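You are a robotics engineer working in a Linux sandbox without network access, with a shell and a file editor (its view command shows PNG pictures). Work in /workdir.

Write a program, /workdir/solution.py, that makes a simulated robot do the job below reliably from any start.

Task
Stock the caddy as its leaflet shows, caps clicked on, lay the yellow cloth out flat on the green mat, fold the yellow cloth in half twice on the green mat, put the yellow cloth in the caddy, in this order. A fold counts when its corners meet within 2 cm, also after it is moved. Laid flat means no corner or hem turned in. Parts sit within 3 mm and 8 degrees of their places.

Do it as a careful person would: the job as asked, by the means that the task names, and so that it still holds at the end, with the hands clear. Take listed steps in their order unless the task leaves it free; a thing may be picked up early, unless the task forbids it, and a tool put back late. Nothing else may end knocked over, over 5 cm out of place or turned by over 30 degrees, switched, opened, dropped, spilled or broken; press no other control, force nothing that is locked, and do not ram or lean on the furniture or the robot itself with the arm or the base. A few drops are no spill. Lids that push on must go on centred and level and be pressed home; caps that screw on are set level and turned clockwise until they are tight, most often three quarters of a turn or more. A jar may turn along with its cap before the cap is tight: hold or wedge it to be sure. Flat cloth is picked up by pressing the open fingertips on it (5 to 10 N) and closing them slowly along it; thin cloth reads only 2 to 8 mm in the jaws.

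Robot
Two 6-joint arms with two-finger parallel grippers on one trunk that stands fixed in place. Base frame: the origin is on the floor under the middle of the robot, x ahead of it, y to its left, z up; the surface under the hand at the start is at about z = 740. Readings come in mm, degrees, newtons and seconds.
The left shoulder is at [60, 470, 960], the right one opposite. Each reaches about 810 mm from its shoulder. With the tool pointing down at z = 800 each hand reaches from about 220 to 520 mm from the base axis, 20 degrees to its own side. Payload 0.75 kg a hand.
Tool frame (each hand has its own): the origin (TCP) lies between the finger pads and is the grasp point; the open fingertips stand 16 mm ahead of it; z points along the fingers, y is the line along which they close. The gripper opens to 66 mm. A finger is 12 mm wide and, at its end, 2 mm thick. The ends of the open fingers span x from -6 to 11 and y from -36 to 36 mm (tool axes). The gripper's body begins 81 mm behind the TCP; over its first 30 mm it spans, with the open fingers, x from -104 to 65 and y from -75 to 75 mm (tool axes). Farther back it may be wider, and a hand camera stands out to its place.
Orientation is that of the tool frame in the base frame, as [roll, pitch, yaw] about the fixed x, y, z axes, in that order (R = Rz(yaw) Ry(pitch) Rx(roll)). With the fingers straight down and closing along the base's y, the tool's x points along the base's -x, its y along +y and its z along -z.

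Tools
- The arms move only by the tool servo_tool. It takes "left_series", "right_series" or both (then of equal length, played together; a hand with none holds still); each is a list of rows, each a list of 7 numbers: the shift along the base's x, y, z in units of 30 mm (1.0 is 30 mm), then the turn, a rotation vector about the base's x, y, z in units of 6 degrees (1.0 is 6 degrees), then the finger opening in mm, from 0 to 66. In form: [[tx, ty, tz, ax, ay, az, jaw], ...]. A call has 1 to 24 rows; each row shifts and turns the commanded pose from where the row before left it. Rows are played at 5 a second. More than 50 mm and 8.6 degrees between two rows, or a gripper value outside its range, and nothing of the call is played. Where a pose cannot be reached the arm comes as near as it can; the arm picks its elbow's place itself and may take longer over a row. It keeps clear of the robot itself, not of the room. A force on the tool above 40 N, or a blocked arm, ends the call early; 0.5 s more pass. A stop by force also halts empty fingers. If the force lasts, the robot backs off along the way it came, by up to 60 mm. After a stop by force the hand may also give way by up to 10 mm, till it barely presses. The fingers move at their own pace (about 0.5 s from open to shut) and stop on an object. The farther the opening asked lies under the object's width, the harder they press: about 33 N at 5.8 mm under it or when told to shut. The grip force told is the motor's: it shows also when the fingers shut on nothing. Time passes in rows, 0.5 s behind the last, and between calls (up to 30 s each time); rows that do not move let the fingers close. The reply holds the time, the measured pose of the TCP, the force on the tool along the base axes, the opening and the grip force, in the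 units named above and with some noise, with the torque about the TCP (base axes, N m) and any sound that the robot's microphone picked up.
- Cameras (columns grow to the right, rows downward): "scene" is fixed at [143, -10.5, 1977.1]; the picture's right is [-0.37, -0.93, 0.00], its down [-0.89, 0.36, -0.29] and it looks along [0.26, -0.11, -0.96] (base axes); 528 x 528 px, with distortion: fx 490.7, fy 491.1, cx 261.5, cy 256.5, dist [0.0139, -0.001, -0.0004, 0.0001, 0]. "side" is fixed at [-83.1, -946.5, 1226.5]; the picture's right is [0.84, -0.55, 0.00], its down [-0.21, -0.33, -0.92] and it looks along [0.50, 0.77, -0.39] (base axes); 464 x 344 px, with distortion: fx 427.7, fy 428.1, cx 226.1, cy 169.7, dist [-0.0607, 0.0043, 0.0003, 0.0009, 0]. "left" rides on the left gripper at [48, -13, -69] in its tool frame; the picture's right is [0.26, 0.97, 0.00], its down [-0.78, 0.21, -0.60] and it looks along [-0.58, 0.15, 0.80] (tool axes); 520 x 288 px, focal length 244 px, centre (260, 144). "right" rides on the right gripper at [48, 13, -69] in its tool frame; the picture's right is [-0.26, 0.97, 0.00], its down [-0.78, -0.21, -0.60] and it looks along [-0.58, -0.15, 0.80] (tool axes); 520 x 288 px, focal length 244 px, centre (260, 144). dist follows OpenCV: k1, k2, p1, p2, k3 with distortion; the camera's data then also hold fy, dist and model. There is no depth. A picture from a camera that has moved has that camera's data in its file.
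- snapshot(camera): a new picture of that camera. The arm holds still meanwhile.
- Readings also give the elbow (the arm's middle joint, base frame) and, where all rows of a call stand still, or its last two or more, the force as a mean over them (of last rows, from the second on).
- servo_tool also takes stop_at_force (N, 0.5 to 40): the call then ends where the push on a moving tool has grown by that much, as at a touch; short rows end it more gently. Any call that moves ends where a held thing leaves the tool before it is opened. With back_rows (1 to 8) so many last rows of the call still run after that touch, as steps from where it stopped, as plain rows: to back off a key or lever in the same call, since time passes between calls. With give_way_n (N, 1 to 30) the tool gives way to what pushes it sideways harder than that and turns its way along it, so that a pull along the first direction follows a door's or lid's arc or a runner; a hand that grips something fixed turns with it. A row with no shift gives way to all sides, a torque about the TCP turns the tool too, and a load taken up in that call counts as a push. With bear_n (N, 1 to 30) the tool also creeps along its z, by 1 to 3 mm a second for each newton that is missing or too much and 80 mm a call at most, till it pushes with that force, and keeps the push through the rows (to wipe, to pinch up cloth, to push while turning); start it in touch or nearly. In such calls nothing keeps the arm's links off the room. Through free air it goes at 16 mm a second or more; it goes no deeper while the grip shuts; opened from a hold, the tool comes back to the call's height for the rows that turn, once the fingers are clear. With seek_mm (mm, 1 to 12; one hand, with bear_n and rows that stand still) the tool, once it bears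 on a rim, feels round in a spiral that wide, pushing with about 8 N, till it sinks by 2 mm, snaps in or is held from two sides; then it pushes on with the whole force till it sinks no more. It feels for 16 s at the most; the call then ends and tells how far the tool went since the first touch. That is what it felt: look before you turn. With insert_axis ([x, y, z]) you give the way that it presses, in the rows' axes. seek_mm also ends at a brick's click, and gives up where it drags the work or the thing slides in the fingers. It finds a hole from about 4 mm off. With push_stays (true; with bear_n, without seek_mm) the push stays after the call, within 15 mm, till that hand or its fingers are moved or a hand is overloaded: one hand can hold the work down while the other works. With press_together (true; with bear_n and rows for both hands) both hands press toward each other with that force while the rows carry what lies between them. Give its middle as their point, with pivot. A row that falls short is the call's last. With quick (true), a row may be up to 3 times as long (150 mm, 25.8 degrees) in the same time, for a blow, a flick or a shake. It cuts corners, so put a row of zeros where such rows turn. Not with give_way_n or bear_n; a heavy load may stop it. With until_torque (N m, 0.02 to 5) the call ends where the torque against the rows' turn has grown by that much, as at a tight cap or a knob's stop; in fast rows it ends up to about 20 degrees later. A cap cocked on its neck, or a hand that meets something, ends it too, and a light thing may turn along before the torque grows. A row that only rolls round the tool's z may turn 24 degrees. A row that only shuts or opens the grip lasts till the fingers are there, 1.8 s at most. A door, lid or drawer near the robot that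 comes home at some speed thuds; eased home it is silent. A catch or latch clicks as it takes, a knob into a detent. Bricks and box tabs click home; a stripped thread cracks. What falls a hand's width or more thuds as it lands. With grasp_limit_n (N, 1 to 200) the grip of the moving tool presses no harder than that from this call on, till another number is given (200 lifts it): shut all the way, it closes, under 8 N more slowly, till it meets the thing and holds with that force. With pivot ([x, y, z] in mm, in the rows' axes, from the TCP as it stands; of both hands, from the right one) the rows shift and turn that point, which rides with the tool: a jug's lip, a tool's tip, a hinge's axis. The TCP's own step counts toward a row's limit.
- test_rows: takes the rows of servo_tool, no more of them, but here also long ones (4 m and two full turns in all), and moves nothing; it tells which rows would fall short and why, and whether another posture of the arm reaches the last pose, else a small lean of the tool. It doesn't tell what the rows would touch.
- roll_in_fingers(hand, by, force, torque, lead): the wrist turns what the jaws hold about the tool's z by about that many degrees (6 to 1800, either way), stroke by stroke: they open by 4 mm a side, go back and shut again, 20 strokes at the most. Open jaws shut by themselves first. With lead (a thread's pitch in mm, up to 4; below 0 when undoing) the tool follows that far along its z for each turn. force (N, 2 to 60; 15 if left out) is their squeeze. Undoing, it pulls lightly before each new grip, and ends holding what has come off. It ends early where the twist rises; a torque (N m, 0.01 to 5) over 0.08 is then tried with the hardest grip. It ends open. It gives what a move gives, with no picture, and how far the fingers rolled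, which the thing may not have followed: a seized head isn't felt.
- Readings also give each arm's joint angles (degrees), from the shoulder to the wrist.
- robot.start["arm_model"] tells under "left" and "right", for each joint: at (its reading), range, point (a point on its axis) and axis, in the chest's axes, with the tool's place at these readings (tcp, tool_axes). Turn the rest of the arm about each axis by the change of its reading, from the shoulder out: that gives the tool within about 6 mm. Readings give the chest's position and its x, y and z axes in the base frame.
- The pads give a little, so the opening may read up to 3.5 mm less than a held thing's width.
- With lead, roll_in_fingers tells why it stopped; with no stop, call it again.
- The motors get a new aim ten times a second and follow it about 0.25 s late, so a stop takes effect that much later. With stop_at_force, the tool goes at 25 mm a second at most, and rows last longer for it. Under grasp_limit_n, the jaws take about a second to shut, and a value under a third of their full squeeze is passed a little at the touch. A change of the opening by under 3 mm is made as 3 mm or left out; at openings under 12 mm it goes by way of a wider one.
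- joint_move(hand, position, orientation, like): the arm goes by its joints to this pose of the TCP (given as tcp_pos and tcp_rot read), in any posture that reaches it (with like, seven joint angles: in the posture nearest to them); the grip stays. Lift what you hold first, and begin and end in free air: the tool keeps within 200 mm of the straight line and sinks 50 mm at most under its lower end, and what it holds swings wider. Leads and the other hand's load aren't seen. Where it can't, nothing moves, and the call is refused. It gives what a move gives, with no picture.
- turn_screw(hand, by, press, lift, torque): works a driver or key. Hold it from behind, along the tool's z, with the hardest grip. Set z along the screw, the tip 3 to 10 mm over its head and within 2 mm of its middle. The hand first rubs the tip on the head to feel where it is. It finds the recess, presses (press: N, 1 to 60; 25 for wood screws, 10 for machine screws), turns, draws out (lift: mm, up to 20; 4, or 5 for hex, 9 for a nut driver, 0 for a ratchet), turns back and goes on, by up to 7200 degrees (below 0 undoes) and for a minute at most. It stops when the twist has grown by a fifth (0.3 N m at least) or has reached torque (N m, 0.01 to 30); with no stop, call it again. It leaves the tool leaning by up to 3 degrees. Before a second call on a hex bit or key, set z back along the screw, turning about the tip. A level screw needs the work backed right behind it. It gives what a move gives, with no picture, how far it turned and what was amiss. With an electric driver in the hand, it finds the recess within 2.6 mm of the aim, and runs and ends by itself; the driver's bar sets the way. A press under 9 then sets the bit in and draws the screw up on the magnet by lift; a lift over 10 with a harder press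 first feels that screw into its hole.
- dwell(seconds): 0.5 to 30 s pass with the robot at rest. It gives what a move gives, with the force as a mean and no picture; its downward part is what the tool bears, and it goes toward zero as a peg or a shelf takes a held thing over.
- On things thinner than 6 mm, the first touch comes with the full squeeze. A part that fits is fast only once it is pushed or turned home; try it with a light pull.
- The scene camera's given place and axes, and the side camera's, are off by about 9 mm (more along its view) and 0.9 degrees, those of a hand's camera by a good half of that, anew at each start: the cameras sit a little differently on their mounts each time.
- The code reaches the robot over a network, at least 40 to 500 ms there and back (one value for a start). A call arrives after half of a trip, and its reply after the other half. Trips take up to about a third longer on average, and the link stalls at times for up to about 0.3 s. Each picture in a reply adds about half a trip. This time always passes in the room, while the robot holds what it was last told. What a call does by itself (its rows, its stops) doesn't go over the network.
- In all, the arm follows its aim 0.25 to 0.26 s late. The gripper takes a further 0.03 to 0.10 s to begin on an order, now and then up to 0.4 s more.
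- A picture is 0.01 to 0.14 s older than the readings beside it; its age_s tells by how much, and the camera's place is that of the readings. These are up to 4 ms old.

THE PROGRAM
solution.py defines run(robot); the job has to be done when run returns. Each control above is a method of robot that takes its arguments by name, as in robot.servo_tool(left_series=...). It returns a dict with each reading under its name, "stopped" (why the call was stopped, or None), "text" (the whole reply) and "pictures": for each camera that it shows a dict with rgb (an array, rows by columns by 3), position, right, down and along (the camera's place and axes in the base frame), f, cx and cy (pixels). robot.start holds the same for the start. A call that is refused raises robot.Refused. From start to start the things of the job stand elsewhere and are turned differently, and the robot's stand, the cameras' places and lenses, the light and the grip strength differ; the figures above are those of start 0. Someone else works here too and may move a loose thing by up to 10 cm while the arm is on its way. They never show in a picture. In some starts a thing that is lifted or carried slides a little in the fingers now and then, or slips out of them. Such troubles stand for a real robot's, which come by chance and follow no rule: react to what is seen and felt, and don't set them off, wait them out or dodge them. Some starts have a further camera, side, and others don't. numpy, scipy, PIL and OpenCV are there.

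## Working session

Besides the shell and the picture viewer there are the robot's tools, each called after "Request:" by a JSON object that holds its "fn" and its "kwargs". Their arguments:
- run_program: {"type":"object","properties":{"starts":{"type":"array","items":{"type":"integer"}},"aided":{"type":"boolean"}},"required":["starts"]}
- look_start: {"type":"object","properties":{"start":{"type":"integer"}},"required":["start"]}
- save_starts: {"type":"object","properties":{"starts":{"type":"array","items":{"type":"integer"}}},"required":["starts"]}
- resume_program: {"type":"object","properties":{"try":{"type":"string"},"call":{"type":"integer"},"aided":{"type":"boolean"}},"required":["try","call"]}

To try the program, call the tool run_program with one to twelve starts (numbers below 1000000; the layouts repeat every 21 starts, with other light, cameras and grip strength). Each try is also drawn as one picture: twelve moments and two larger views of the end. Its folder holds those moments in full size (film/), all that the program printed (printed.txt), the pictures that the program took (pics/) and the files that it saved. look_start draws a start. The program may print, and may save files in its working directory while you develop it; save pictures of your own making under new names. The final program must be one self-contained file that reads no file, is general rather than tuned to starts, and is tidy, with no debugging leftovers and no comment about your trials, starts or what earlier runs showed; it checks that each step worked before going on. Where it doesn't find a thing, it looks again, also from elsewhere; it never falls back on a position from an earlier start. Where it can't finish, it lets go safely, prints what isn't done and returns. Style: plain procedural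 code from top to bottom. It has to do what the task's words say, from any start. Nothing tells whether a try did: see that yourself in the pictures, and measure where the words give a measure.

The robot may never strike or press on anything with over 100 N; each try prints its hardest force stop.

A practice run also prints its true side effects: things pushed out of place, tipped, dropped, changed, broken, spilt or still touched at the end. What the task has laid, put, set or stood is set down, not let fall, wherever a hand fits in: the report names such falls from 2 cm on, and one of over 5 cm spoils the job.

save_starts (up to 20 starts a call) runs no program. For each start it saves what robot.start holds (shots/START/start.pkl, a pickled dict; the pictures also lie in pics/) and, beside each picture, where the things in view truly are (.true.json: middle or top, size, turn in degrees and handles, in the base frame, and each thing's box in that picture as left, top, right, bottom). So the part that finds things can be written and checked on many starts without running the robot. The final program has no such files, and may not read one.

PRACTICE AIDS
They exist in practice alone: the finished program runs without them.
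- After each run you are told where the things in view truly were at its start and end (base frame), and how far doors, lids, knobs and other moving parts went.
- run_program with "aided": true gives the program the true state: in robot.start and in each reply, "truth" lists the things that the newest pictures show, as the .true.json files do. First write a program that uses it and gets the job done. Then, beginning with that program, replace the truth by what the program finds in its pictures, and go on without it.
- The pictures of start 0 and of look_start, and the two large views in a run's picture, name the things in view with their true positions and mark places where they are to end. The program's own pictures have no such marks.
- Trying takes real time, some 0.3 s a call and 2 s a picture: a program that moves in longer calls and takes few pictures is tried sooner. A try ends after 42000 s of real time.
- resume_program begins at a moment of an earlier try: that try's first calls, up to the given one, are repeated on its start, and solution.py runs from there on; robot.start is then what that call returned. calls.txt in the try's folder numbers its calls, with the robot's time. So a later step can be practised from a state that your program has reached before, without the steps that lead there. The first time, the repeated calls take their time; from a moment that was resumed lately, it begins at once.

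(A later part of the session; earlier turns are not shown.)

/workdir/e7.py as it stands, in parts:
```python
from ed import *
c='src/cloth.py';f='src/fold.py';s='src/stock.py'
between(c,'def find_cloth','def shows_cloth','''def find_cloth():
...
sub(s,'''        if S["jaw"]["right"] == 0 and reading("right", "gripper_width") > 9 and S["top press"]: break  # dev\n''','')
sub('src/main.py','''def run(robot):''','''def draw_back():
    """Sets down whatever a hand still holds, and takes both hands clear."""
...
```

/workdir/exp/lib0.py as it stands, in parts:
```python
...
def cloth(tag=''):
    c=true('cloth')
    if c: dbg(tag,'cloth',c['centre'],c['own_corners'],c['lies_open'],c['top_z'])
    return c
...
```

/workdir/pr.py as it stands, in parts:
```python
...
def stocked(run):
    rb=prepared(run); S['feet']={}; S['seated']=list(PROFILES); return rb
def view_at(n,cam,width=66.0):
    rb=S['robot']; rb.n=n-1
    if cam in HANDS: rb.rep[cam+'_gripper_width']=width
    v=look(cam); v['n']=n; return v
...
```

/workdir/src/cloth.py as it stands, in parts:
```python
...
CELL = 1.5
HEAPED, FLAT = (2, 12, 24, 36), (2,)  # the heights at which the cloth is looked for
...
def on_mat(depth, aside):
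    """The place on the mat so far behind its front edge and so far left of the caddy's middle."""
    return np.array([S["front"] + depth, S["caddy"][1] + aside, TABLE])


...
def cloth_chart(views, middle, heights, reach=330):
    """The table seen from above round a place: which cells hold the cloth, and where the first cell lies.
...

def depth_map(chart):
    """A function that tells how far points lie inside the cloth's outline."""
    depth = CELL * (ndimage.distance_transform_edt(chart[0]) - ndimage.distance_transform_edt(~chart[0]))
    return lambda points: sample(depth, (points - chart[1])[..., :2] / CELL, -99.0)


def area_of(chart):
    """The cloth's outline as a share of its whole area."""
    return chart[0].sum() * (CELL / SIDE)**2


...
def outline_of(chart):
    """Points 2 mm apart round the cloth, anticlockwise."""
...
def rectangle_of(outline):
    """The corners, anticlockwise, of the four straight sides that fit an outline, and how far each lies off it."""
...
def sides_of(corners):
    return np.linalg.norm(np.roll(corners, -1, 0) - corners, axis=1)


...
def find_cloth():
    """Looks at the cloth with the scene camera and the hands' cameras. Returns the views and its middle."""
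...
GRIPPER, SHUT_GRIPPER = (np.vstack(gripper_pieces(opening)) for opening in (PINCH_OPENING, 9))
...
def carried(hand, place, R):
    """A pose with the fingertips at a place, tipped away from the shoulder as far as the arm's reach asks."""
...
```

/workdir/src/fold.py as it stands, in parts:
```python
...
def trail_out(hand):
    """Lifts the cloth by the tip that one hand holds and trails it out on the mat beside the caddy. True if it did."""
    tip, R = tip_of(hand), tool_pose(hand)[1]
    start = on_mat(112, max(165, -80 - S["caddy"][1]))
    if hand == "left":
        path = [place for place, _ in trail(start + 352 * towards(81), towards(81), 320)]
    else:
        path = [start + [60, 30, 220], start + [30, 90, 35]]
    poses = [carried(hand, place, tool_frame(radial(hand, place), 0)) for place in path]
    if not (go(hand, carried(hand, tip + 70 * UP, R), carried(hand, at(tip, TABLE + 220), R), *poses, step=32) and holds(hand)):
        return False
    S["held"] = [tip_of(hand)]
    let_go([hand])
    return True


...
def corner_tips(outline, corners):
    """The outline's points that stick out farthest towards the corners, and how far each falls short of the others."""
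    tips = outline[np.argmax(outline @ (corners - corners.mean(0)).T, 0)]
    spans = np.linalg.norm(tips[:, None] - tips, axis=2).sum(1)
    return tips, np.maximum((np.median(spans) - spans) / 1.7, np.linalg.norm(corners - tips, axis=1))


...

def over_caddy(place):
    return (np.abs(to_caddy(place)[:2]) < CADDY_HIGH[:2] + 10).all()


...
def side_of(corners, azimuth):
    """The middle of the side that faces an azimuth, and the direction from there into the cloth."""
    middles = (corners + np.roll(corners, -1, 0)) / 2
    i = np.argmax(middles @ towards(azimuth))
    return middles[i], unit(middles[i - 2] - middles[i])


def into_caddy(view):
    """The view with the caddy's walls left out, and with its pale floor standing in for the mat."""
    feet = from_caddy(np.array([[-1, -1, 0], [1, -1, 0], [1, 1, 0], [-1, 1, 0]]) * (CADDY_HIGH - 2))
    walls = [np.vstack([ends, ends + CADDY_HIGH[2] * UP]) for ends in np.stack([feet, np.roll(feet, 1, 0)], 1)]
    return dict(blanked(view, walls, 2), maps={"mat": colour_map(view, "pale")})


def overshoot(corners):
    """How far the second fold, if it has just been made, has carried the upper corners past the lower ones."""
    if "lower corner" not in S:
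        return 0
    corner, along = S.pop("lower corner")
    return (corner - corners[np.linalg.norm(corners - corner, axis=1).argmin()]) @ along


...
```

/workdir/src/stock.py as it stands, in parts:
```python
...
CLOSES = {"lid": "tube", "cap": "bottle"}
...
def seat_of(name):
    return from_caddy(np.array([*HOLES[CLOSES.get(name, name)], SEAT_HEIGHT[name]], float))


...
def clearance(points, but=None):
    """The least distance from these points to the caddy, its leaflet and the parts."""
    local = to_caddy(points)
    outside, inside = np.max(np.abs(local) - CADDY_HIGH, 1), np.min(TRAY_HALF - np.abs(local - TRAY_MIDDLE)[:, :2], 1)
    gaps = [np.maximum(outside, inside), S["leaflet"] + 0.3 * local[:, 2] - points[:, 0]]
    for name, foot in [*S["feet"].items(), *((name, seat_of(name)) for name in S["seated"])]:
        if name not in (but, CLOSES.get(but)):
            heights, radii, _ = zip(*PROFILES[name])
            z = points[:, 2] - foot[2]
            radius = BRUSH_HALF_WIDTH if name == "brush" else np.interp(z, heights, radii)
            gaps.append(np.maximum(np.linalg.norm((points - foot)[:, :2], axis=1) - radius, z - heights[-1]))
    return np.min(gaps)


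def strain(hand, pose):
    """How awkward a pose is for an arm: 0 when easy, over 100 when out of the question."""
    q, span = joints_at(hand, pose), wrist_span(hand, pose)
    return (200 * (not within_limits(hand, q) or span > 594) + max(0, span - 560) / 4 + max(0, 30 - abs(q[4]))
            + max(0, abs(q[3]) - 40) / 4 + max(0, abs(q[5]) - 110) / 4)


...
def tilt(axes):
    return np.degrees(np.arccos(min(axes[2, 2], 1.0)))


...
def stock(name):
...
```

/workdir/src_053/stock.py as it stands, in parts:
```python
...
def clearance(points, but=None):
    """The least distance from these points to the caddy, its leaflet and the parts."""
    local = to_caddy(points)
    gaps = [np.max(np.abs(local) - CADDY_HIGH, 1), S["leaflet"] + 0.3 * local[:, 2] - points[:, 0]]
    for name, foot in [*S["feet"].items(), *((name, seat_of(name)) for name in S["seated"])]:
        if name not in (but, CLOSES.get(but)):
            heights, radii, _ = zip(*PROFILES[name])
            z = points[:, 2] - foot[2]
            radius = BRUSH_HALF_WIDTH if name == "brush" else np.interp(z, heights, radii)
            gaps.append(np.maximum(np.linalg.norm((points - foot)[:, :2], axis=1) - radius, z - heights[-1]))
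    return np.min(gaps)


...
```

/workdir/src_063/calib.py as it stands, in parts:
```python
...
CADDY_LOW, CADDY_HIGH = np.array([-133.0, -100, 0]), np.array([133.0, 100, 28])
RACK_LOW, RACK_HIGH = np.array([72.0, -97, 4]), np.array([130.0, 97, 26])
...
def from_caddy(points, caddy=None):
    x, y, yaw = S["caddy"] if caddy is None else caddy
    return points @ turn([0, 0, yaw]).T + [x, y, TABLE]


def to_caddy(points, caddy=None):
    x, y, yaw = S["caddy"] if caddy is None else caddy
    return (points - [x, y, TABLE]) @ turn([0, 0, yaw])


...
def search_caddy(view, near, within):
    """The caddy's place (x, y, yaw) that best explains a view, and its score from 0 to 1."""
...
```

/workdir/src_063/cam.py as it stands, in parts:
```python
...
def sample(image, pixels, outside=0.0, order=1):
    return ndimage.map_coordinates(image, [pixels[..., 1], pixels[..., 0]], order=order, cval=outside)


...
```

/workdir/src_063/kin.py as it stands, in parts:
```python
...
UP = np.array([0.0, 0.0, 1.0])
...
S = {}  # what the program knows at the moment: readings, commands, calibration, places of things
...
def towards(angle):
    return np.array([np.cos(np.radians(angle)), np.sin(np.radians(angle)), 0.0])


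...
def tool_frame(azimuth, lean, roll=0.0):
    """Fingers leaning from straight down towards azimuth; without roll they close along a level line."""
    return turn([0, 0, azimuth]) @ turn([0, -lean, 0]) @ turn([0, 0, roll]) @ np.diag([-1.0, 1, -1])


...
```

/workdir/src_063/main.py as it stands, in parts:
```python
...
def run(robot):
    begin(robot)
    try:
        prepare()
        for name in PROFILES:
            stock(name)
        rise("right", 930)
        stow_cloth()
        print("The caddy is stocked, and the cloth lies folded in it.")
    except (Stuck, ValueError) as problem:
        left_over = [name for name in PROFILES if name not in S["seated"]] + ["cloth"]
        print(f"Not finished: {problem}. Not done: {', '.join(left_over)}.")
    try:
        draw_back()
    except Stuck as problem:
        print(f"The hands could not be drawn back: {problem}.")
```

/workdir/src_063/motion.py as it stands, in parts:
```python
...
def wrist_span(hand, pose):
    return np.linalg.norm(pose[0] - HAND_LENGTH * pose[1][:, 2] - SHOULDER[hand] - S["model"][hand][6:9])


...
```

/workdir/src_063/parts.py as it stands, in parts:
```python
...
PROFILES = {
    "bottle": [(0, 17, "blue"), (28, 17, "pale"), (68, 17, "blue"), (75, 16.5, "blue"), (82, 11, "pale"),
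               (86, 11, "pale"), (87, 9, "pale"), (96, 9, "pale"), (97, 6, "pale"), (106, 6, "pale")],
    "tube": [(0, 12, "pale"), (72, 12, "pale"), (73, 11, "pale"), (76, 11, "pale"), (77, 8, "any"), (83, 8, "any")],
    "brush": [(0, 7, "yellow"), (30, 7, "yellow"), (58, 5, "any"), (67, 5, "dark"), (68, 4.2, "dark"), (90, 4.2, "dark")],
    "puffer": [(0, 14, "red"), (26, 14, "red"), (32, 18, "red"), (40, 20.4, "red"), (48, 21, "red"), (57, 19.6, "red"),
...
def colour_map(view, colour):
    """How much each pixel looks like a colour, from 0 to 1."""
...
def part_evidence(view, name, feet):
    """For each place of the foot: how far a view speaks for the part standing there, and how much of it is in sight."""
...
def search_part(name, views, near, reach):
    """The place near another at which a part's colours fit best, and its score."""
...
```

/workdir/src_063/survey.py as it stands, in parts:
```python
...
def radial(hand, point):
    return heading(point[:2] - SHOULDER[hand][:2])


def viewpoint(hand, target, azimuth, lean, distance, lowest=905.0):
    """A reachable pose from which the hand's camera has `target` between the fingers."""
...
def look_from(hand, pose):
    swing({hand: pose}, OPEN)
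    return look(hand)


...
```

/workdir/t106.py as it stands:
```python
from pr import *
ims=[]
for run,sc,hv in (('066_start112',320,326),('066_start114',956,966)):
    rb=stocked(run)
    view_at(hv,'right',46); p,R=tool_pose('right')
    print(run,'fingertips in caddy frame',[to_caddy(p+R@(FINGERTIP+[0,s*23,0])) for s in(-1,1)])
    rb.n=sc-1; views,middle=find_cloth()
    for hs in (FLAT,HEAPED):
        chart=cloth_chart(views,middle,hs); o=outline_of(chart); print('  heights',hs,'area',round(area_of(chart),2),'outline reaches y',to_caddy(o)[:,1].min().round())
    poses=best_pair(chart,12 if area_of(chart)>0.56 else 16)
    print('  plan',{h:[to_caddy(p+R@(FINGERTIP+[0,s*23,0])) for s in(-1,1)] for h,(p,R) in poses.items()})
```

```bash
cd /workdir && python3 - <<'E'
s=open('src/stock.py').read()
old=s[s.index("    outside, inside = np.max(np.abs(local)"):s.index("    for name, foot in [*S[\"feet\"].items()")]
s=s.replace(old,'''    gaps = [np.max(np.abs(local) - CADDY_HIGH, 1), S["leaflet"] + 0.3 * local[:, 2] - points[:, 0]]
''')
open('src/stock.py','w').write(s)
s=open('src/cloth.py').read()
old=s[s.index("def depth_map(chart):"):s.index("def area_of(chart):")]
s=s.replace(old,'''def off_caddy(places):
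    """How far places lie outside the caddy, seen from above."""
    return (np.abs(to_caddy(places)) - CADDY_HIGH)[..., :2].max(-1)


def depth_map(chart):
    """A function that tells how far points lie inside that part of the cloth's outline which is clear of the caddy."""
    depth = CELL * (ndimage.distance_transform_edt(chart[0]) - ndimage.distance_transform_edt(~chart[0]))
    return lambda points: np.minimum(sample(depth, (points - chart[1])[..., :2] / CELL, -99.0), off_caddy(points) - 12)


''')
open('src/cloth.py','w').write(s)
s=open('src/fold.py').read()
s=s.replace('''def over_caddy(place):
    return (np.abs(to_caddy(place)[:2]) < CADDY_HIGH[:2] + 10).all()
''','''def over_caddy(place):
    return off_caddy(place) < 10
''')
open('src/fold.py','w').write(s)
E
timeout 300 python3 t106.py
cat > t113.py <<'E'
from pr import *
for k in range(103,115):
    rb=stocked('066_start%d'%k); out=[]
    start=on_mat(112, max(165, -80 - S["caddy"][1]))
    for off in ([60,30,220],[30,90,35],[60,85,220],[30,135,35]):
        pl=start+off; P=carried('right',pl,tool_frame(radial('right',pl),0)); out.append((round(tilt(-P[1])),round(wrist_span('right',P)),round(strain('right',P)),round(clearance(GRIPPER@P[1].T+P[0]))))
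    print(k,S['caddy'],round(S['front']),to_caddy(start),out)
E
timeout 300 python3 t113.py
```

```text
066_start112 fingertips in caddy frame [array([-72.3,  83.4, 107.7]), array([-78.6, 129. , 106.5])]
  heights (2,) area 0.76 outline reaches y 70.0
  heights (2, 12, 24, 36) area 0.76 outline reaches y 70.0
  plan {'left': [array([ 21. , 411. ,   1.7]), array([ 67. , 411.3,   1.7])], 'right': [array([ 82.5, 160.5,   2.5]), array([ 36.6, 157.6,   2.5])]}
066_start114 fingertips in caddy frame [array([-74.1,  78.5, 108.7]), array([-92. , 120.9, 107.5])]
  heights (2,) area 0.4 outline reaches y 64.0
  heights (2, 12, 24, 36) area 0.41 outline reaches y 64.0
  plan {'left': [array([-79.3, 303.3,   3.2]), array([-39.9, 279.4,   3.2])], 'right': [array([ 22.5, 135.9,   0.6]), array([-23.4, 132. ,   0.6])]}
103 [ 499.1 -312.3   -0.1] 255 [-132.5  232.     0. ] [(8, 575, 4, 187), (4, 577, 4, 158), (18, 578, 4, 195), (14, 577, 4, 189)]
104 [ 502.1 -260.3    0. ] 257 [-132.9  180.4    0. ] [(8, 576, 4, 167), (6, 571, 3, 106), (20, 571, 3, 179), (16, 571, 3, 134)]
105 [ 494.1 -309.6    0.8] 248 [-130.9  231.4    0. ] [(6, 578, 4, 188), (4, 573, 3, 157), (18, 574, 3, 194), (14, 573, 3, 188)]
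106 [ 487.5 -253.2    0.3] 241 [-133.  174.    0.] [(6, 574, 3, 163), (2, 577, 4, 105), (16, 577, 4, 182), (12, 577, 4, 135)]
107 [ 499.1 -212.    -0.1] 255 [-132.3  164.7    0. ] [(14, 576, 4, 157), (12, 575, 4, 86), (26, 572, 3, 174), (22, 576, 4, 111)]
108 [ 549.8 -253.6    0.4] 304 [-132.9  174.4    0. ] [(16, 576, 4, 162), (12, 577, 4, 90), (26, 577, 4, 174), (22, 576, 4, 117)]
109 [ 497.8 -251.     0.3] 253 [-132.   171.7    0. ] [(8, 573, 3, 160), (4, 576, 4, 99), (18, 576, 4, 181), (14, 576, 4, 128)]
110 [ 510.5 -277.1   -1.7] 269 [-134.7  193.2    0. ] [(10, 576, 4, 179), (8, 571, 3, 117), (20, 578, 4, 183), (16, 578, 4, 148)]
111 [ 498.2 -250.8    0.9] 250 [-133.4  172.8    0. ] [(8, 572, 3, 161), (4, 575, 4, 100), (18, 574, 4, 181), (14, 575, 4, 129)]
112 [ 500.4 -263.5   -0.6] 257 [-132.8  182.2    0. ] [(8, 576, 4, 169), (6, 571, 3, 108), (20, 571, 3, 179), (16, 571, 3, 137)]
113 [ 495.3 -252.3    0.5] 249 [-132.5  173.4    0. ] [(8, 572, 3, 162), (4, 574, 4, 101), (18, 574, 4, 181), (14, 574, 4, 130)]
114 [ 497.8 -258.3    0. ] 253 [-132.9  178.4    0. ] [(8, 574, 3, 166), (4, 576, 4, 106), (18, 576, 4, 181), (14, 576, 4, 136)]
```

```bash
cd /workdir && cat > t114.py <<'E'
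from pr import *
for k in range(103,115):
    rb=stocked('066_start%d'%k)
    sc=[n for n,c in rb.L if c=='scene']
    n=sc[-1]; v=view_at(n,'scene')
    rb.n=n-1
    try: views,mid=find_cloth()
    except Exception as e: views=[v]
    cad,score=search_caddy(v,S['caddy'],120)
    print(k,n,(cad-S['caddy']).round(),round(score,2),[w['name'] for w in views])
    for w in views:
        print('    ',w['name'],{name:np.round([x[0] for x in part_evidence(w,name,seat_of(name)[None])],2).tolist() for name in PROFILES})
E
timeout 500 python3 t114.py
```

```text
103 1179 [-11.   8.  -2.] 0.68 ['scene', 'left', 'right']
     scene {'bottle': [-0.03, 1.0], 'tube': [0.39, 1.0], 'brush': [0.32, 1.0], 'puffer': [0.32, 1.0], 'lid': [0.21, 1.0], 'cap': [0.93, 1.0]}
     left {'bottle': [0.0, 0.0], 'tube': [0.03, 1.0], 'brush': [0.5, 1.0], 'puffer': [0.5, 1.0], 'lid': [0.47, 1.0], 'cap': [0.0, 0.0]}
     right {'bottle': [0.06, 1.0], 'tube': [0.26, 1.0], 'brush': [0.0, 0.0], 'puffer': [0.0, 0.0], 'lid': [0.48, 1.0], 'cap': [0.98, 1.0]}
104 547 [-11.   0.   0.] 0.65 ['scene', 'left', 'right']
     scene {'bottle': [0.12, 1.0], 'tube': [0.32, 1.0], 'brush': [0.55, 1.0], 'puffer': [0.31, 1.0], 'lid': [0.4, 1.0], 'cap': [0.97, 1.0]}
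     left {'bottle': [0.0, 0.0], 'tube': [0.0, 0.0], 'brush': [0.55, 1.0], 'puffer': [0.51, 1.0], 'lid': [0.0, 0.0], 'cap': [0.0, 0.0]}
     right {'bottle': [0.1, 1.0], 'tube': [0.22, 1.0], 'brush': [0.5, 1.0], 'puffer': [0.04, 0.29], 'lid': [0.52, 1.0], 'cap': [0.99, 1.0]}
105 525 [-11.   4.  -2.] 0.69 ['scene', 'left', 'right']
     scene {'bottle': [0.14, 1.0], 'tube': [0.37, 1.0], 'brush': [0.48, 1.0], 'puffer': [0.38, 1.0], 'lid': [0.33, 1.0], 'cap': [0.91, 1.0]}
     left {'bottle': [0.0, 0.0], 'tube': [-0.03, 0.21], 'brush': [0.49, 1.0], 'puffer': [0.56, 1.0], 'lid': [-0.09, 0.5], 'cap': [0.0, 0.0]}
     right {'bottle': [0.07, 1.0], 'tube': [0.16, 1.0], 'brush': [0.47, 1.0], 'puffer': [0.17, 0.43], 'lid': [0.51, 1.0], 'cap': [1.0, 1.0]}
106 669 [0. 0. 0.] 0.65 ['scene', 'left', 'right']
     scene {'bottle': [0.12, 1.0], 'tube': [0.05, 1.0], 'brush': [-0.08, 1.0], 'puffer': [0.18, 1.0], 'lid': [0.01, 1.0], 'cap': [0.57, 1.0]}
     left {'bottle': [0.0, 0.0], 'tube': [0.0, 0.0], 'brush': [0.0, 0.0], 'puffer': [-0.18, 0.93], 'lid': [0.0, 0.0], 'cap': [0.0, 0.0]}
     right {'bottle': [0.09, 1.0], 'tube': [0.0, 0.0], 'brush': [0.0, 0.0], 'puffer': [0.0, 0.0], 'lid': [0.0, 0.0], 'cap': [1.0, 1.0]}
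107 896 [-12.   0.   0.] 0.65 ['scene', 'left', 'right']
     scene {'bottle': [0.16, 1.0], 'tube': [0.34, 1.0], 'brush': [0.49, 1.0], 'puffer': [0.32, 1.0], 'lid': [-0.02, 1.0], 'cap': [0.78, 1.0]}
     left {'bottle': [0.0, 0.0], 'tube': [0.0, 0.0], 'brush': [0.5, 1.0], 'puffer': [0.52, 1.0], 'lid': [0.0, 0.0], 'cap': [0.0, 0.0]}
     right {'bottle': [0.09, 1.0], 'tube': [0.16, 0.64], 'brush': [0.0, 0.0], 'puffer': [0.0, 0.0], 'lid': [0.29, 0.5], 'cap': [0.99, 1.0]}
108 683 [4. 0. 0.] 0.69 ['scene', 'left', 'right']
     scene {'bottle': [-0.3, 1.0], 'tube': [-0.04, 1.0], 'brush': [0.14, 1.0], 'puffer': [0.3, 1.0], 'lid': [-0.05, 1.0], 'cap': [0.6, 1.0]}
     left {'bottle': [0.0, 0.0], 'tube': [0.12, 0.43], 'brush': [0.46, 1.0], 'puffer': [0.51, 1.0], 'lid': [0.0, 0.5], 'cap': [0.0, 0.0]}
     right {'bottle': [0.06, 1.0], 'tube': [0.17, 1.0], 'brush': [0.49, 0.93], 'puffer': [0.0, 0.0], 'lid': [0.51, 1.0], 'cap': [0.98, 1.0]}
109 665 [3. 4. 0.] 0.67 ['scene', 'left', 'right']
     scene {'bottle': [-0.19, 1.0], 'tube': [0.22, 1.0], 'brush': [-0.16, 1.0], 'puffer': [0.31, 1.0], 'lid': [-0.51, 1.0], 'cap': [0.04, 1.0]}
     left {'bottle': [0.0, 0.0], 'tube': [0.0, 0.0], 'brush': [0.0, 0.0], 'puffer': [0.53, 1.0], 'lid': [0.0, 0.0], 'cap': [0.0, 0.0]}
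     right {'bottle': [0.08, 1.0], 'tube': [0.15, 0.5], 'brush': [0.0, 0.0], 'puffer': [0.0, 0.0], 'lid': [0.26, 0.5], 'cap': [0.99, 1.0]}
110 1022 [0. 4. 0.] 0.68 ['scene', 'left', 'right']
     scene {'bottle': [-0.2, 1.0], 'tube': [-0.35, 1.0], 'brush': [0.06, 1.0], 'puffer': [0.32, 1.0], 'lid': [0.54, 1.0], 'cap': [0.75, 1.0]}
     left {'bottle': [0.0, 0.0], 'tube': [0.0, 0.0], 'brush': [0.52, 1.0], 'puffer': [0.52, 1.0], 'lid': [0.0, 0.0], 'cap': [0.0, 0.0]}
     right {'bottle': [0.1, 1.0], 'tube': [0.15, 0.5], 'brush': [0.0, 0.0], 'puffer': [0.0, 0.0], 'lid': [0.17, 0.5], 'cap': [1.0, 1.0]}
111 1055 [-4.  4. -2.] 0.66 ['scene', 'left', 'right']
     scene {'bottle': [0.03, 1.0], 'tube': [0.37, 1.0], 'brush': [0.37, 1.0], 'puffer': [0.3, 1.0], 'lid': [0.25, 1.0], 'cap': [0.75, 1.0]}
     left {'bottle': [0.0, 0.0], 'tube': [0.17, 0.5], 'brush': [0.47, 1.0], 'puffer': [0.55, 1.0], 'lid': [0.25, 0.5], 'cap': [0.0, 0.0]}
     right {'bottle': [0.1, 1.0], 'tube': [0.14, 1.0], 'brush': [0.53, 1.0], 'puffer': [-0.02, 0.07], 'lid': [0.46, 1.0], 'cap': [0.98, 1.0]}
112 574 [ 38. -14.  -4.] 0.34 ['scene', 'left', 'right']
     scene {'bottle': [-0.7, 1.0], 'tube': [-0.7, 1.0], 'brush': [-0.7, 1.0], 'puffer': [-0.7, 1.0], 'lid': [-0.7, 1.0], 'cap': [-0.7, 1.0]}
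     left {'bottle': [0.0, 0.0], 'tube': [0.0, 0.0], 'brush': [-0.3, 0.93], 'puffer': [-0.43, 1.0], 'lid': [0.0, 0.0], 'cap': [0.0, 0.0]}
     right {'bottle': [-0.57, 1.0], 'tube': [-0.75, 1.0], 'brush': [-0.2, 0.29], 'puffer': [0.0, 0.0], 'lid': [-0.7, 1.0], 'cap': [-0.24, 1.0]}
113 762 [-11.   4.   0.] 0.57 ['scene', 'left', 'right']
     scene {'bottle': [0.0, 1.0], 'tube': [0.18, 1.0], 'brush': [0.36, 1.0], 'puffer': [0.39, 1.0], 'lid': [0.94, 1.0], 'cap': [1.0, 1.0]}
     left {'bottle': [0.0, 0.0], 'tube': [0.15, 0.64], 'brush': [0.49, 1.0], 'puffer': [0.26, 1.0], 'lid': [0.26, 0.64], 'cap': [0.0, 0.0]}
     right {'bottle': [0.09, 1.0], 'tube': [0.24, 1.0], 'brush': [0.15, 0.29], 'puffer': [0.0, 0.0], 'lid': [0.65, 1.0], 'cap': [1.0, 1.0]}
114 1362 [ 45. 128.  -2.] 0.37 ['scene', 'left', 'right']
     scene {'bottle': [-0.65, 1.0], 'tube': [-0.8, 1.0], 'brush': [-0.65, 1.0], 'puffer': [-0.51, 1.0], 'lid': [-0.66, 1.0], 'cap': [-0.15, 1.0]}
     left {'bottle': [0.0, 0.0], 'tube': [0.0, 0.0], 'brush': [-0.17, 0.86], 'puffer': [-0.33, 1.0], 'lid': [0.0, 0.0], 'cap': [0.0, 0.0]}
     right {'bottle': [-0.41, 1.0], 'tube': [0.0, 0.0], 'brush': [0.0, 0.0], 'puffer': [0.0, 0.0], 'lid': [0.0, 0.0], 'cap': [-0.1, 1.0]}
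```

```bash
cd /workdir && python3 - <<'E'
s=open('src/fold.py').read()
s=s.replace("path = [start + [60, 30, 220], start + [30, 90, 35]]","path = [start + [60, 85, 220], start + [30, 135, 35]]")
open('src/fold.py','w').write(s)
s=open('src/stock.py').read()
s+='''

def parts_out_of_place():
    """Looks at the rack once more. Returns the parts that do not show in their places."""
    target = from_caddy(np.array([RACK_LOW[0] + 30, 0, 50]))
    view = look_from("right", viewpoint("right", target, S["caddy"][2] + 8, 15, 340, 930))
    return [name for name in PROFILES
            if name not in CLOSES.values() and search_part(name, [view], seat_of(name), 0)[1] < 0.12]
'''
open('src/stock.py','w').write(s)
s=open('src/main.py').read()
s=s.replace('''        print("The caddy is stocked, and the cloth lies folded in it.")
''','''        astray = parts_out_of_place()
        print(f"Not done: {', '.join(astray)} no longer in place." if astray
              else "The caddy is stocked, and the cloth lies folded in it.")
''')
open('src/main.py','w').write(s)
E
ls runs/066_start107 runs/066_start107/film; for k in 103 104 105 106 107 108 109 110 111 112 113 114; do echo == $k; cat runs/066_start$k/printed.txt | grep -v "in its place" | tail -8; done
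```

```text
runs/066_start107:
calls.txt
film
film.png
pics
printed.txt
solution.py

runs/066_start107/film:
00_0s.png
01_85s.png
02_176s.png
03_393s.png
04_539s.png
05_682s.png
06_809s.png
07_1023s.png
08_1099s.png
09_1207s.png
10_1291s.png
11_1379s.png
== 103
The cloth lies in the caddy; its top corner is seen 25 mm within its outline.
The cloth is laid out anew.
The cloth lies flat, with its corners within 8 mm of a square's.
Fold 1 lies flush; its edges are straight within 6 mm.
Fold 2 lies flush; its edges are straight within 11 mm.
Fold 2 lies flush; its edges are straight within 8 mm.
The cloth lies in the caddy; its top corner is seen 19 mm within its outline.
The caddy is stocked, and the cloth lies folded in it.
== 104
The cloth lies flat, with its corners within 4 mm of a square's.
Fold 1 lies flush; its edges are straight within 6 mm.
Fold 2 lies flush; its edges are straight within 10 mm.
Fold 2 lies flush; its edges are straight within 9 mm.
The cloth lies in the caddy; its top corner is seen 10 mm within its outline.
The caddy is stocked, and the cloth lies folded in it.
== 105
The cloth lies flat, with its corners within 4 mm of a square's.
Fold 1 lies flush; its edges are straight within 4 mm.
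Fold 2 lies flush; its edges are straight within 7 mm.
Fold 2 lies flush; its edges are straight within 6 mm.
The cloth lies in the caddy; its top corner is seen 19 mm within its outline.
The caddy is stocked, and the cloth lies folded in it.
== 106
The cloth lies flat, with its corners within 8 mm of a square's.
Fold 1 lies flush; its edges are straight within 6 mm.
Fold 2 lies flush; its edges are straight within 8 mm.
Fold 2 lies flush; its edges are straight within 7 mm.
The cloth lies in the caddy; its top corner is seen 18 mm within its outline.
The caddy is stocked, and the cloth lies folded in it.
== 107
Fold 2 is askew; its edges are straight within 15 mm.
The cloth is laid out anew.
The cloth lies flat, with its corners within 8 mm of a square's.
Fold 1 lies flush; its edges are straight within 6 mm.
Fold 2 lies flush; its edges are straight within 12 mm.
Fold 2 lies flush; its edges are straight within 5 mm.
The cloth lies in the caddy; its top corner is seen 14 mm within its outline.
The caddy is stocked, and the cloth lies folded in it.
== 108
Fold 1 is askew; its edges are straight within 10 mm.
The cloth is laid out anew.
The cloth lies flat, with its corners within 6 mm of a square's.
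Fold 1 lies flush; its edges are straight within 4 mm.
Fold 2 lies flush; its edges are straight within 9 mm.
Fold 2 lies flush; its edges are straight within 6 mm.
The cloth lies in the caddy; its top corner is seen 2 mm within its outline.
The caddy is stocked, and the cloth lies folded in it.
== 109
The cloth lies flat, with its corners within 5 mm of a square's.
Fold 1 lies flush; its edges are straight within 6 mm.
Fold 2 lies flush; its edges are straight within 13 mm.
Fold 2 lies flush; its edges are straight within 7 mm.
The cloth lies in the caddy; its top corner is seen 14 mm within its outline.
The caddy is stocked, and the cloth lies folded in it.
== 110
Fold 1 is askew; its edges are straight within 18 mm.
The cloth is laid out anew.
The cloth lies flat, with its corners within 7 mm of a square's.
Fold 1 lies flush; its edges are straight within 5 mm.
Fold 2 lies flush; its edges are straight within 9 mm.
Fold 2 lies flush; its edges are straight within 6 mm.
The cloth lies in the caddy; its top corner is seen 15 mm within its outline.
The caddy is stocked, and the cloth lies folded in it.
== 111
Fold 2 is askew; its edges are straight within 13 mm.
The cloth is laid out anew.
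The cloth lies flat, with its corners within 8 mm of a square's.
Fold 1 lies flush; its edges are straight within 7 mm.
Fold 2 lies flush; its edges are straight within 8 mm.
Fold 2 lies flush; its edges are straight within 11 mm.
The cloth lies in the caddy; its top corner is seen 11 mm within its outline.
The caddy is stocked, and the cloth lies folded in it.
== 112
The cloth lies flat, with its corners within 4 mm of a square's.
Fold 1 lies flush; its edges are straight within 4 mm.
Fold 2 lies flush; its edges are straight within 8 mm.
Fold 2 lies flush; its edges are straight within 10 mm.
The cloth lies in the caddy; its top corner is seen 18 mm within its outline.
The caddy is stocked, and the cloth lies folded in it.
== 113
Fold 2 is askew; its edges are straight within 19 mm.
The cloth is laid out anew.
The cloth lies flat, with its corners within 7 mm of a square's.
Fold 1 lies flush; its edges are straight within 6 mm.
Fold 2 lies flush; its edges are straight within 8 mm.
Fold 2 lies flush; its edges are straight within 8 mm.
The cloth lies in the caddy; its top corner is seen 8 mm within its outline.
The caddy is stocked, and the cloth lies folded in it.
== 114
The cloth lies in the caddy; its top corner is seen 23 mm within its outline.
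The cloth is laid out anew.
The cloth lies flat, with its corners within 5 mm of a square's.
Fold 1 lies flush; its edges are straight within 6 mm.
Fold 2 lies flush; its edges are straight within 10 mm.
Fold 2 lies flush; its edges are straight within 13 mm.
The cloth lies in the caddy; its top corner is seen 14 mm within its outline.
The caddy is stocked, and the cloth lies folded in it.
```

```bash
cd /workdir && cat > t115.py <<'E'
from pr import *
ims=[]
for k in (103,104,105,106,107,108,109,110,111,113):
    rb=stocked('066_start%d'%k)
    n,c=rb.L[-1]; v=view_at(n,c); im=v['rgb'][:,:,::-1].copy()
    cl=(colour_map(v,'cloth')>0.4)&(v['free']>0)
    cx,cy=260,144
    im=cv2.resize(im[cy-75:cy+65,cx-85:cx+85],None,fx=2.3,fy=2.3,interpolation=cv2.INTER_CUBIC)
    im=np.clip(im*(200/np.percentile(im.max(2),90)),0,255).astype(np.uint8)
    cv2.putText(im,f'{k} {c} {n}',(3,14),0,.5,(255,0,0),2); ims.append(im)
    print(k,n,c,to_caddy(v['t']),v['R'][:,2])
ims+= [0*ims[0]]*2
cv2.imwrite('v/a.png',np.vstack([np.hstack(ims[i:i+4]) for i in range(0,12,4)]))
E
timeout 300 python3 t115.py
```

```text
103 1186 right [ 21.9 128.3 222.3] [ 0.  -0.4 -0.9]
104 554 right [ 30.3 117.9 214.4] [ 0.  -0.4 -0.9]
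105 532 right [ 34.1 122.9 217.2] [ 0.  -0.4 -0.9]
106 676 right [ 15.  130.  223.4] [ 0.  -0.4 -0.9]
107 903 right [ 70.2  80.6 240.1] [-0.2 -0.2 -1. ]
108 690 right [ 66.4  79.9 225.5] [-0.2 -0.2 -1. ]
109 672 right [ 24.8 124.6 230.8] [ 0.  -0.4 -0.9]
110 1029 right [ 20.  130.3 225.9] [ 0.  -0.4 -0.9]
111 1062 right [ 28.1 131.  209.9] [ 0.  -0.4 -0.9]
113 770 right [ 18.1 140.4 215.5] [ 0.  -0.4 -0.9]
```

View /workdir/v/a.png

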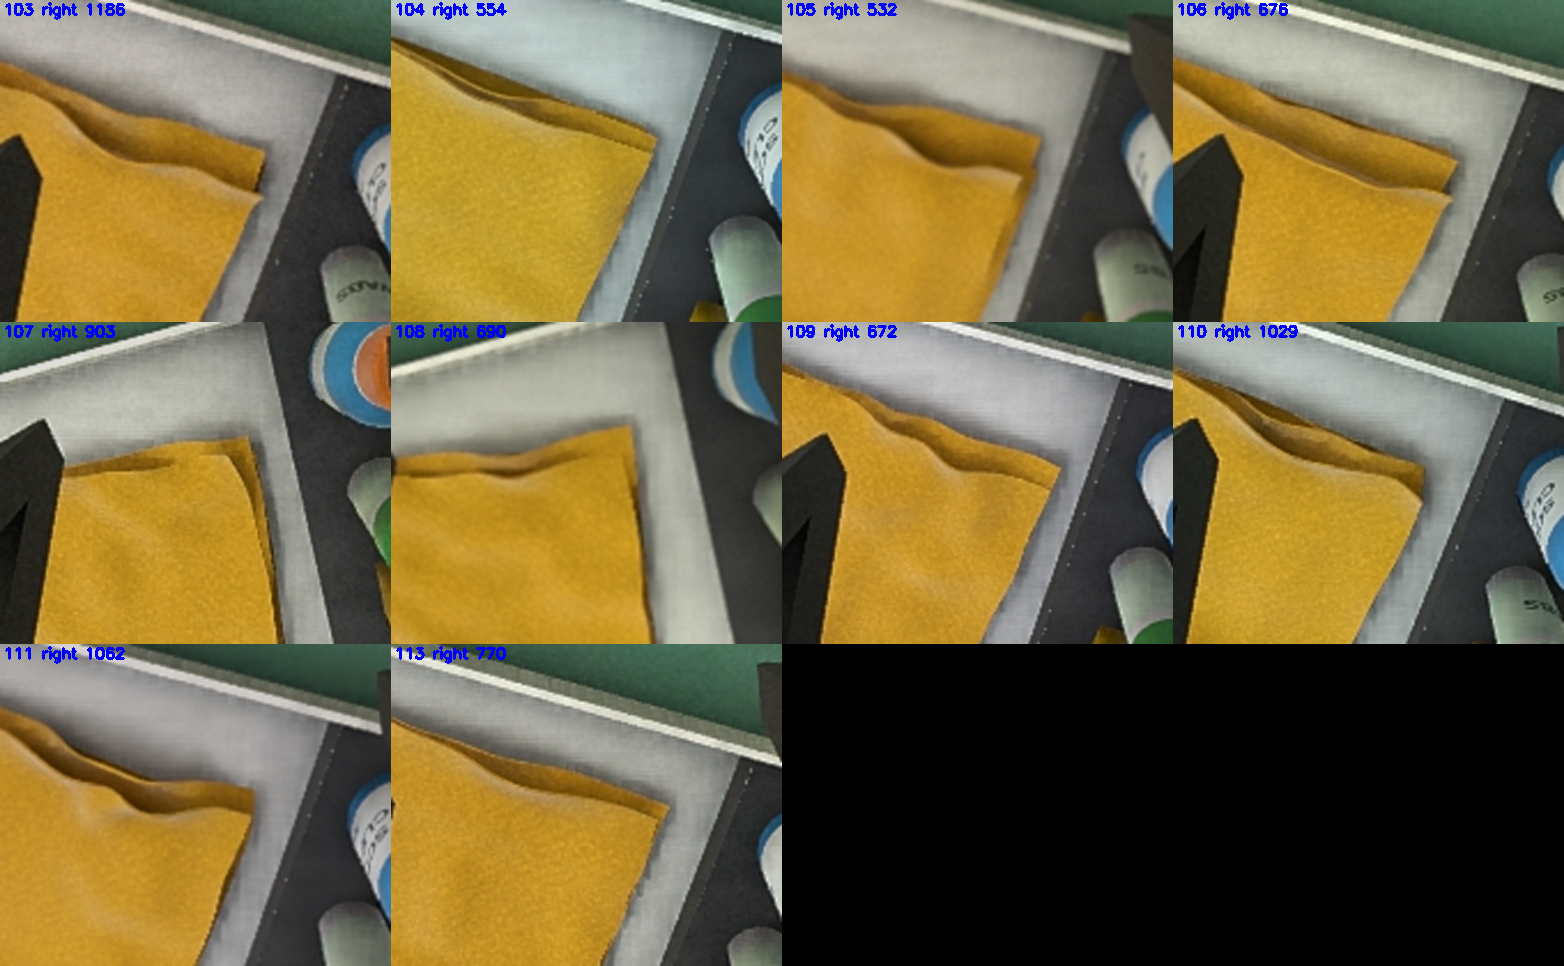

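```bash
cd /workdir && cat > t116.py <<'E'
from pr import *
# replays the last looks of each run: flat, fold 1, fold 2, in caddy
import offl
def looks(rb):
    out=[]; L=rb.L
    for i,(n,c) in enumerate(L):
        if c=='scene' and i+1<len(L) and L[i+1][1]!='scene' and L[i+1][0]-n<14: out.append(n)
    return out
store={}
for k in map(int,sys.argv[1:]):
    rb=stocked('066_start%d'%k); print('==',k)
    sc=[n for n,c in rb.L if c=='scene']; found=[]
    for n in sc[::-1][:9]:
        rb.n=n-1
        try: views,mid=find_cloth()
        except Exception as e: continue
        if rb.n-n>16: continue
        ch=cloth_chart(views,mid,FLAT); a=area_of(ch); found.append((n,a,views,mid))
        if a>0.9: break
    low=None
    for n,a,views,mid in found[::-1]:
        if a>0.9:
            o=outline_of(cloth_chart(views,mid,FLAT)); c,fl=rectangle_of(o); t,g=corner_tips(o,c)
            order=[np.argmax(c@towards(z)) for z in (135,45,-45,-135)]
            print(n,'flat  gaps NL FL FR NR',g[order],'flaw %.1f'%fl,sides_of(c).round()); store[k]=(views,c[order])
        else:
            folds=1 if a>0.4 else 2; h=2+4*folds
            if over_caddy(mid): views=[into_caddy(v) for v in views]; h+=4
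            c,fl=rectangle_of(outline_of(cloth_chart(views,mid,(h,))))
            if folds==1:
                end,along=side_of(c,-90); across=np.cross(along,UP); S['lower corner']=(max(c,key=lambda q:q@(across-along)),along)
            print(n,'fold',folds,'area %.2f flaw %.1f'%(a,fl),sides_of(c).round(),'overshoot %.1f'%overshoot(c) if folds==2 and not over_caddy(mid) else '', 'caddy' if over_caddy(mid) else '')
pickle.dump({k:([{q:v[q] for q in('name','rgb','R','t','f','centre','k')} for v in vs],c) for k,(vs,c) in store.items()},open('v/flat_%s.pkl'%sys.argv[1],'wb'))
E
(timeout 560 python3 t116.py 103 104 105 106 107 108 > v/o1.txt 2>&1 & timeout 560 python3 t116.py 109 110 111 112 113 114 > v/o2.txt 2>&1; wait); cat v/o1.txt v/o2.txt
```

```text
== 103
1118 flat  gaps NL FL FR NR [7.4 5.  7.3 3.8] flaw 6.2 [293. 296. 296. 295.]
1137 fold 1 area 0.53 flaw 5.9 [150. 296. 150. 301.]  
1158 fold 2 area 0.26 flaw 11.2 [156. 159. 147. 147.] overshoot -152.3 
1179 fold 2 area 0.31 flaw 8.2 [149. 144. 149. 152.]  caddy
== 104
485 flat  gaps NL FL FR NR [2.6 2.8 2.7 3.8] flaw 4.1 [284. 294. 297. 293.]
505 fold 1 area 0.53 flaw 5.9 [152. 294. 150. 299.]  
526 fold 2 area 0.27 flaw 9.6 [156. 150. 150. 152.] overshoot -151.8 
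547 fold 2 area 0.31 flaw 8.6 [149. 138. 151. 152.]  caddy
== 105
462 flat  gaps NL FL FR NR [3.1 6.2 1.8 2.8] flaw 4.8 [299. 291. 290. 298.]
482 fold 1 area 0.51 flaw 3.9 [149. 296. 141. 296.]  
503 fold 2 area 0.25 flaw 7.4 [151. 152. 143. 144.] overshoot -160.2 
525 fold 2 area 0.29 flaw 5.9 [146. 138. 145. 147.]  caddy
== 106
608 flat  gaps NL FL FR NR [4.3 4.7 8.1 0.8] flaw 6.0 [289. 297. 301. 299.]
627 fold 1 area 0.52 flaw 5.8 [147. 301. 146. 301.]  
648 fold 2 area 0.27 flaw 8.8 [153. 154. 150. 152.] overshoot -155.2 
669 fold 2 area 0.31 flaw 6.8 [145. 143. 153. 150.]  caddy
== 107
835 flat  gaps NL FL FR NR [1.8 4.2 8.  3.2] flaw 6.7 [291. 296. 294. 299.]
854 fold 1 area 0.52 flaw 5.7 [147. 296. 151. 300.]  
875 fold 2 area 0.27 flaw 11.7 [154. 152. 151. 156.] overshoot -157.8 
896 fold 2 area 0.31 flaw 5.3 [149. 141. 147. 151.]  caddy
== 108
622 flat  gaps NL FL FR NR [3.8 5.9 5.1 5.6] flaw 4.7 [298. 296. 290. 299.]
641 fold 1 area 0.52 flaw 4.1 [145. 300. 147. 300.]  
662 fold 2 area 0.26 flaw 8.8 [154. 153. 145. 150.] overshoot -158.6 
683 fold 2 area 0.32 flaw 5.7 [147. 150. 146. 146.]  caddy
== 109
604 flat  gaps NL FL FR NR [0.8 4.4 5.1 2.3] flaw 4.4 [295. 296. 293. 296.]
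623 fold 1 area 0.53 flaw 5.6 [151. 297. 148. 301.]  
644 fold 2 area 0.28 flaw 12.6 [155. 157. 151. 150.] overshoot -152.6 
665 fold 2 area 0.31 flaw 6.0 [148. 142. 148. 151.]  caddy
== 110
961 flat  gaps NL FL FR NR [7.1 3.9 5.3 2.2] flaw 6.7 [284. 298. 291. 298.]
980 fold 1 area 0.52 flaw 4.7 [150. 294. 147. 298.]  
1001 fold 2 area 0.26 flaw 9.2 [150. 150. 148. 148.] overshoot -153.5 
1022 fold 2 area 0.33 flaw 5.8 [148. 150. 150. 149.]  caddy
== 111
994 flat  gaps NL FL FR NR [9.2 5.8 5.9 1.8] flaw 8.6 [292. 299. 291. 297.]
1013 fold 1 area 0.52 flaw 7.4 [148. 295. 149. 301.]  
1034 fold 2 area 0.27 flaw 8.1 [155. 150. 150. 155.] overshoot -152.7 
1055 fold 2 area 0.33 flaw 10.9 [153. 149. 152. 146.]  caddy
== 112
513 flat  gaps NL FL FR NR [3.4 3.1 2.8 1.8] flaw 4.0 [299. 298. 295. 298.]
532 fold 1 area 0.52 flaw 4.7 [147. 296. 148. 301.]  
553 fold 2 area 0.27 flaw 8.1 [158. 146. 143. 150.] overshoot -149.0 
574 fold 2 area 0.26 flaw 9.7 [144. 157. 148. 153.]  caddy
== 113
695 flat  gaps NL FL FR NR [2.1 3.6 6.7 4.7] flaw 6.6 [296. 295. 295. 298.]
716 fold 1 area 0.52 flaw 6.2 [145. 293. 146. 303.]  
739 fold 2 area 0.26 flaw 7.6 [154. 150. 141. 151.] overshoot -154.6 
762 fold 2 area 0.33 flaw 7.3 [149. 143. 145. 146.]  caddy
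== 114
1295 flat  gaps NL FL FR NR [3.2 2.4 5.3 2.9] flaw 5.3 [296. 294. 294. 298.]
1316 fold 1 area 0.52 flaw 6.6 [150. 298. 146. 300.]  
1339 fold 2 area 0.27 flaw 9.6 [154. 154. 147. 157.] overshoot -155.7 
1362 fold 2 area 0.26 flaw 11.4 [152. 158. 147. 161.]  caddy
```

```bash
cd /workdir && for k in 87 89 93 95 96 97 101 98; do echo == $k; grep -E "FOLD|open|laid|over|END|end" runs/062_start$k/printed.txt | tail -8 | cut -c1-260; done; cat exp/g1.py | head -70
```

```text
== 87
== 89
== 93
== 95
== 96
== 97
== 101
== 98
[843 1453s] the cloth could not be laid out flat
NAMES=dict(bottle='blue spray bottle',tube='swab tube',brush='yellow dusting brush',puffer='red air puffer',cap='orange spray cap',lid='green swab lid')
KNOWN={}
def remember():
    for t in LOG.truth or []: KNOWN[t['name']]=t
def true_off(name):
    t,c=true(NAMES[name]),true('white cleaning')
    if t and c: return (np.array(t['centre'])-c['centre'])[:2]-HOLES[CLOSES.get(name,name)],t['centre'][2]-height_of(name)/2-740-SEAT_HEIGHT[name],t.get('tilt')
def W(p):
    return from_caddy(np.array(p,float)-at(KNOWN['c0'],TABLE),KNOWN.get('caddy0'))
def report(tag):
    remember(); c=KNOWN.get('yellow cloth')
    if c and 'c0' in KNOWN: dbg(tag,W(c['own_corners']).round().astype(int).tolist(),c['lies_open'],c['top_z'],[reading(h,'gripper_width') for h in HANDS])
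    else: dbg(tag,[[0,0,740]],0,740)
def shots():
    look('scene')
    try: look('side')
    except Stuck: pass
def setup(robot):
    begin(robot); remember(); prepare(); remember()
    if 'white cleaning caddy' in KNOWN: KNOWN['c0']=KNOWN['white cleaning caddy']['centre'][:2]; KNOWN['caddy0']=S['caddy'].copy()
```

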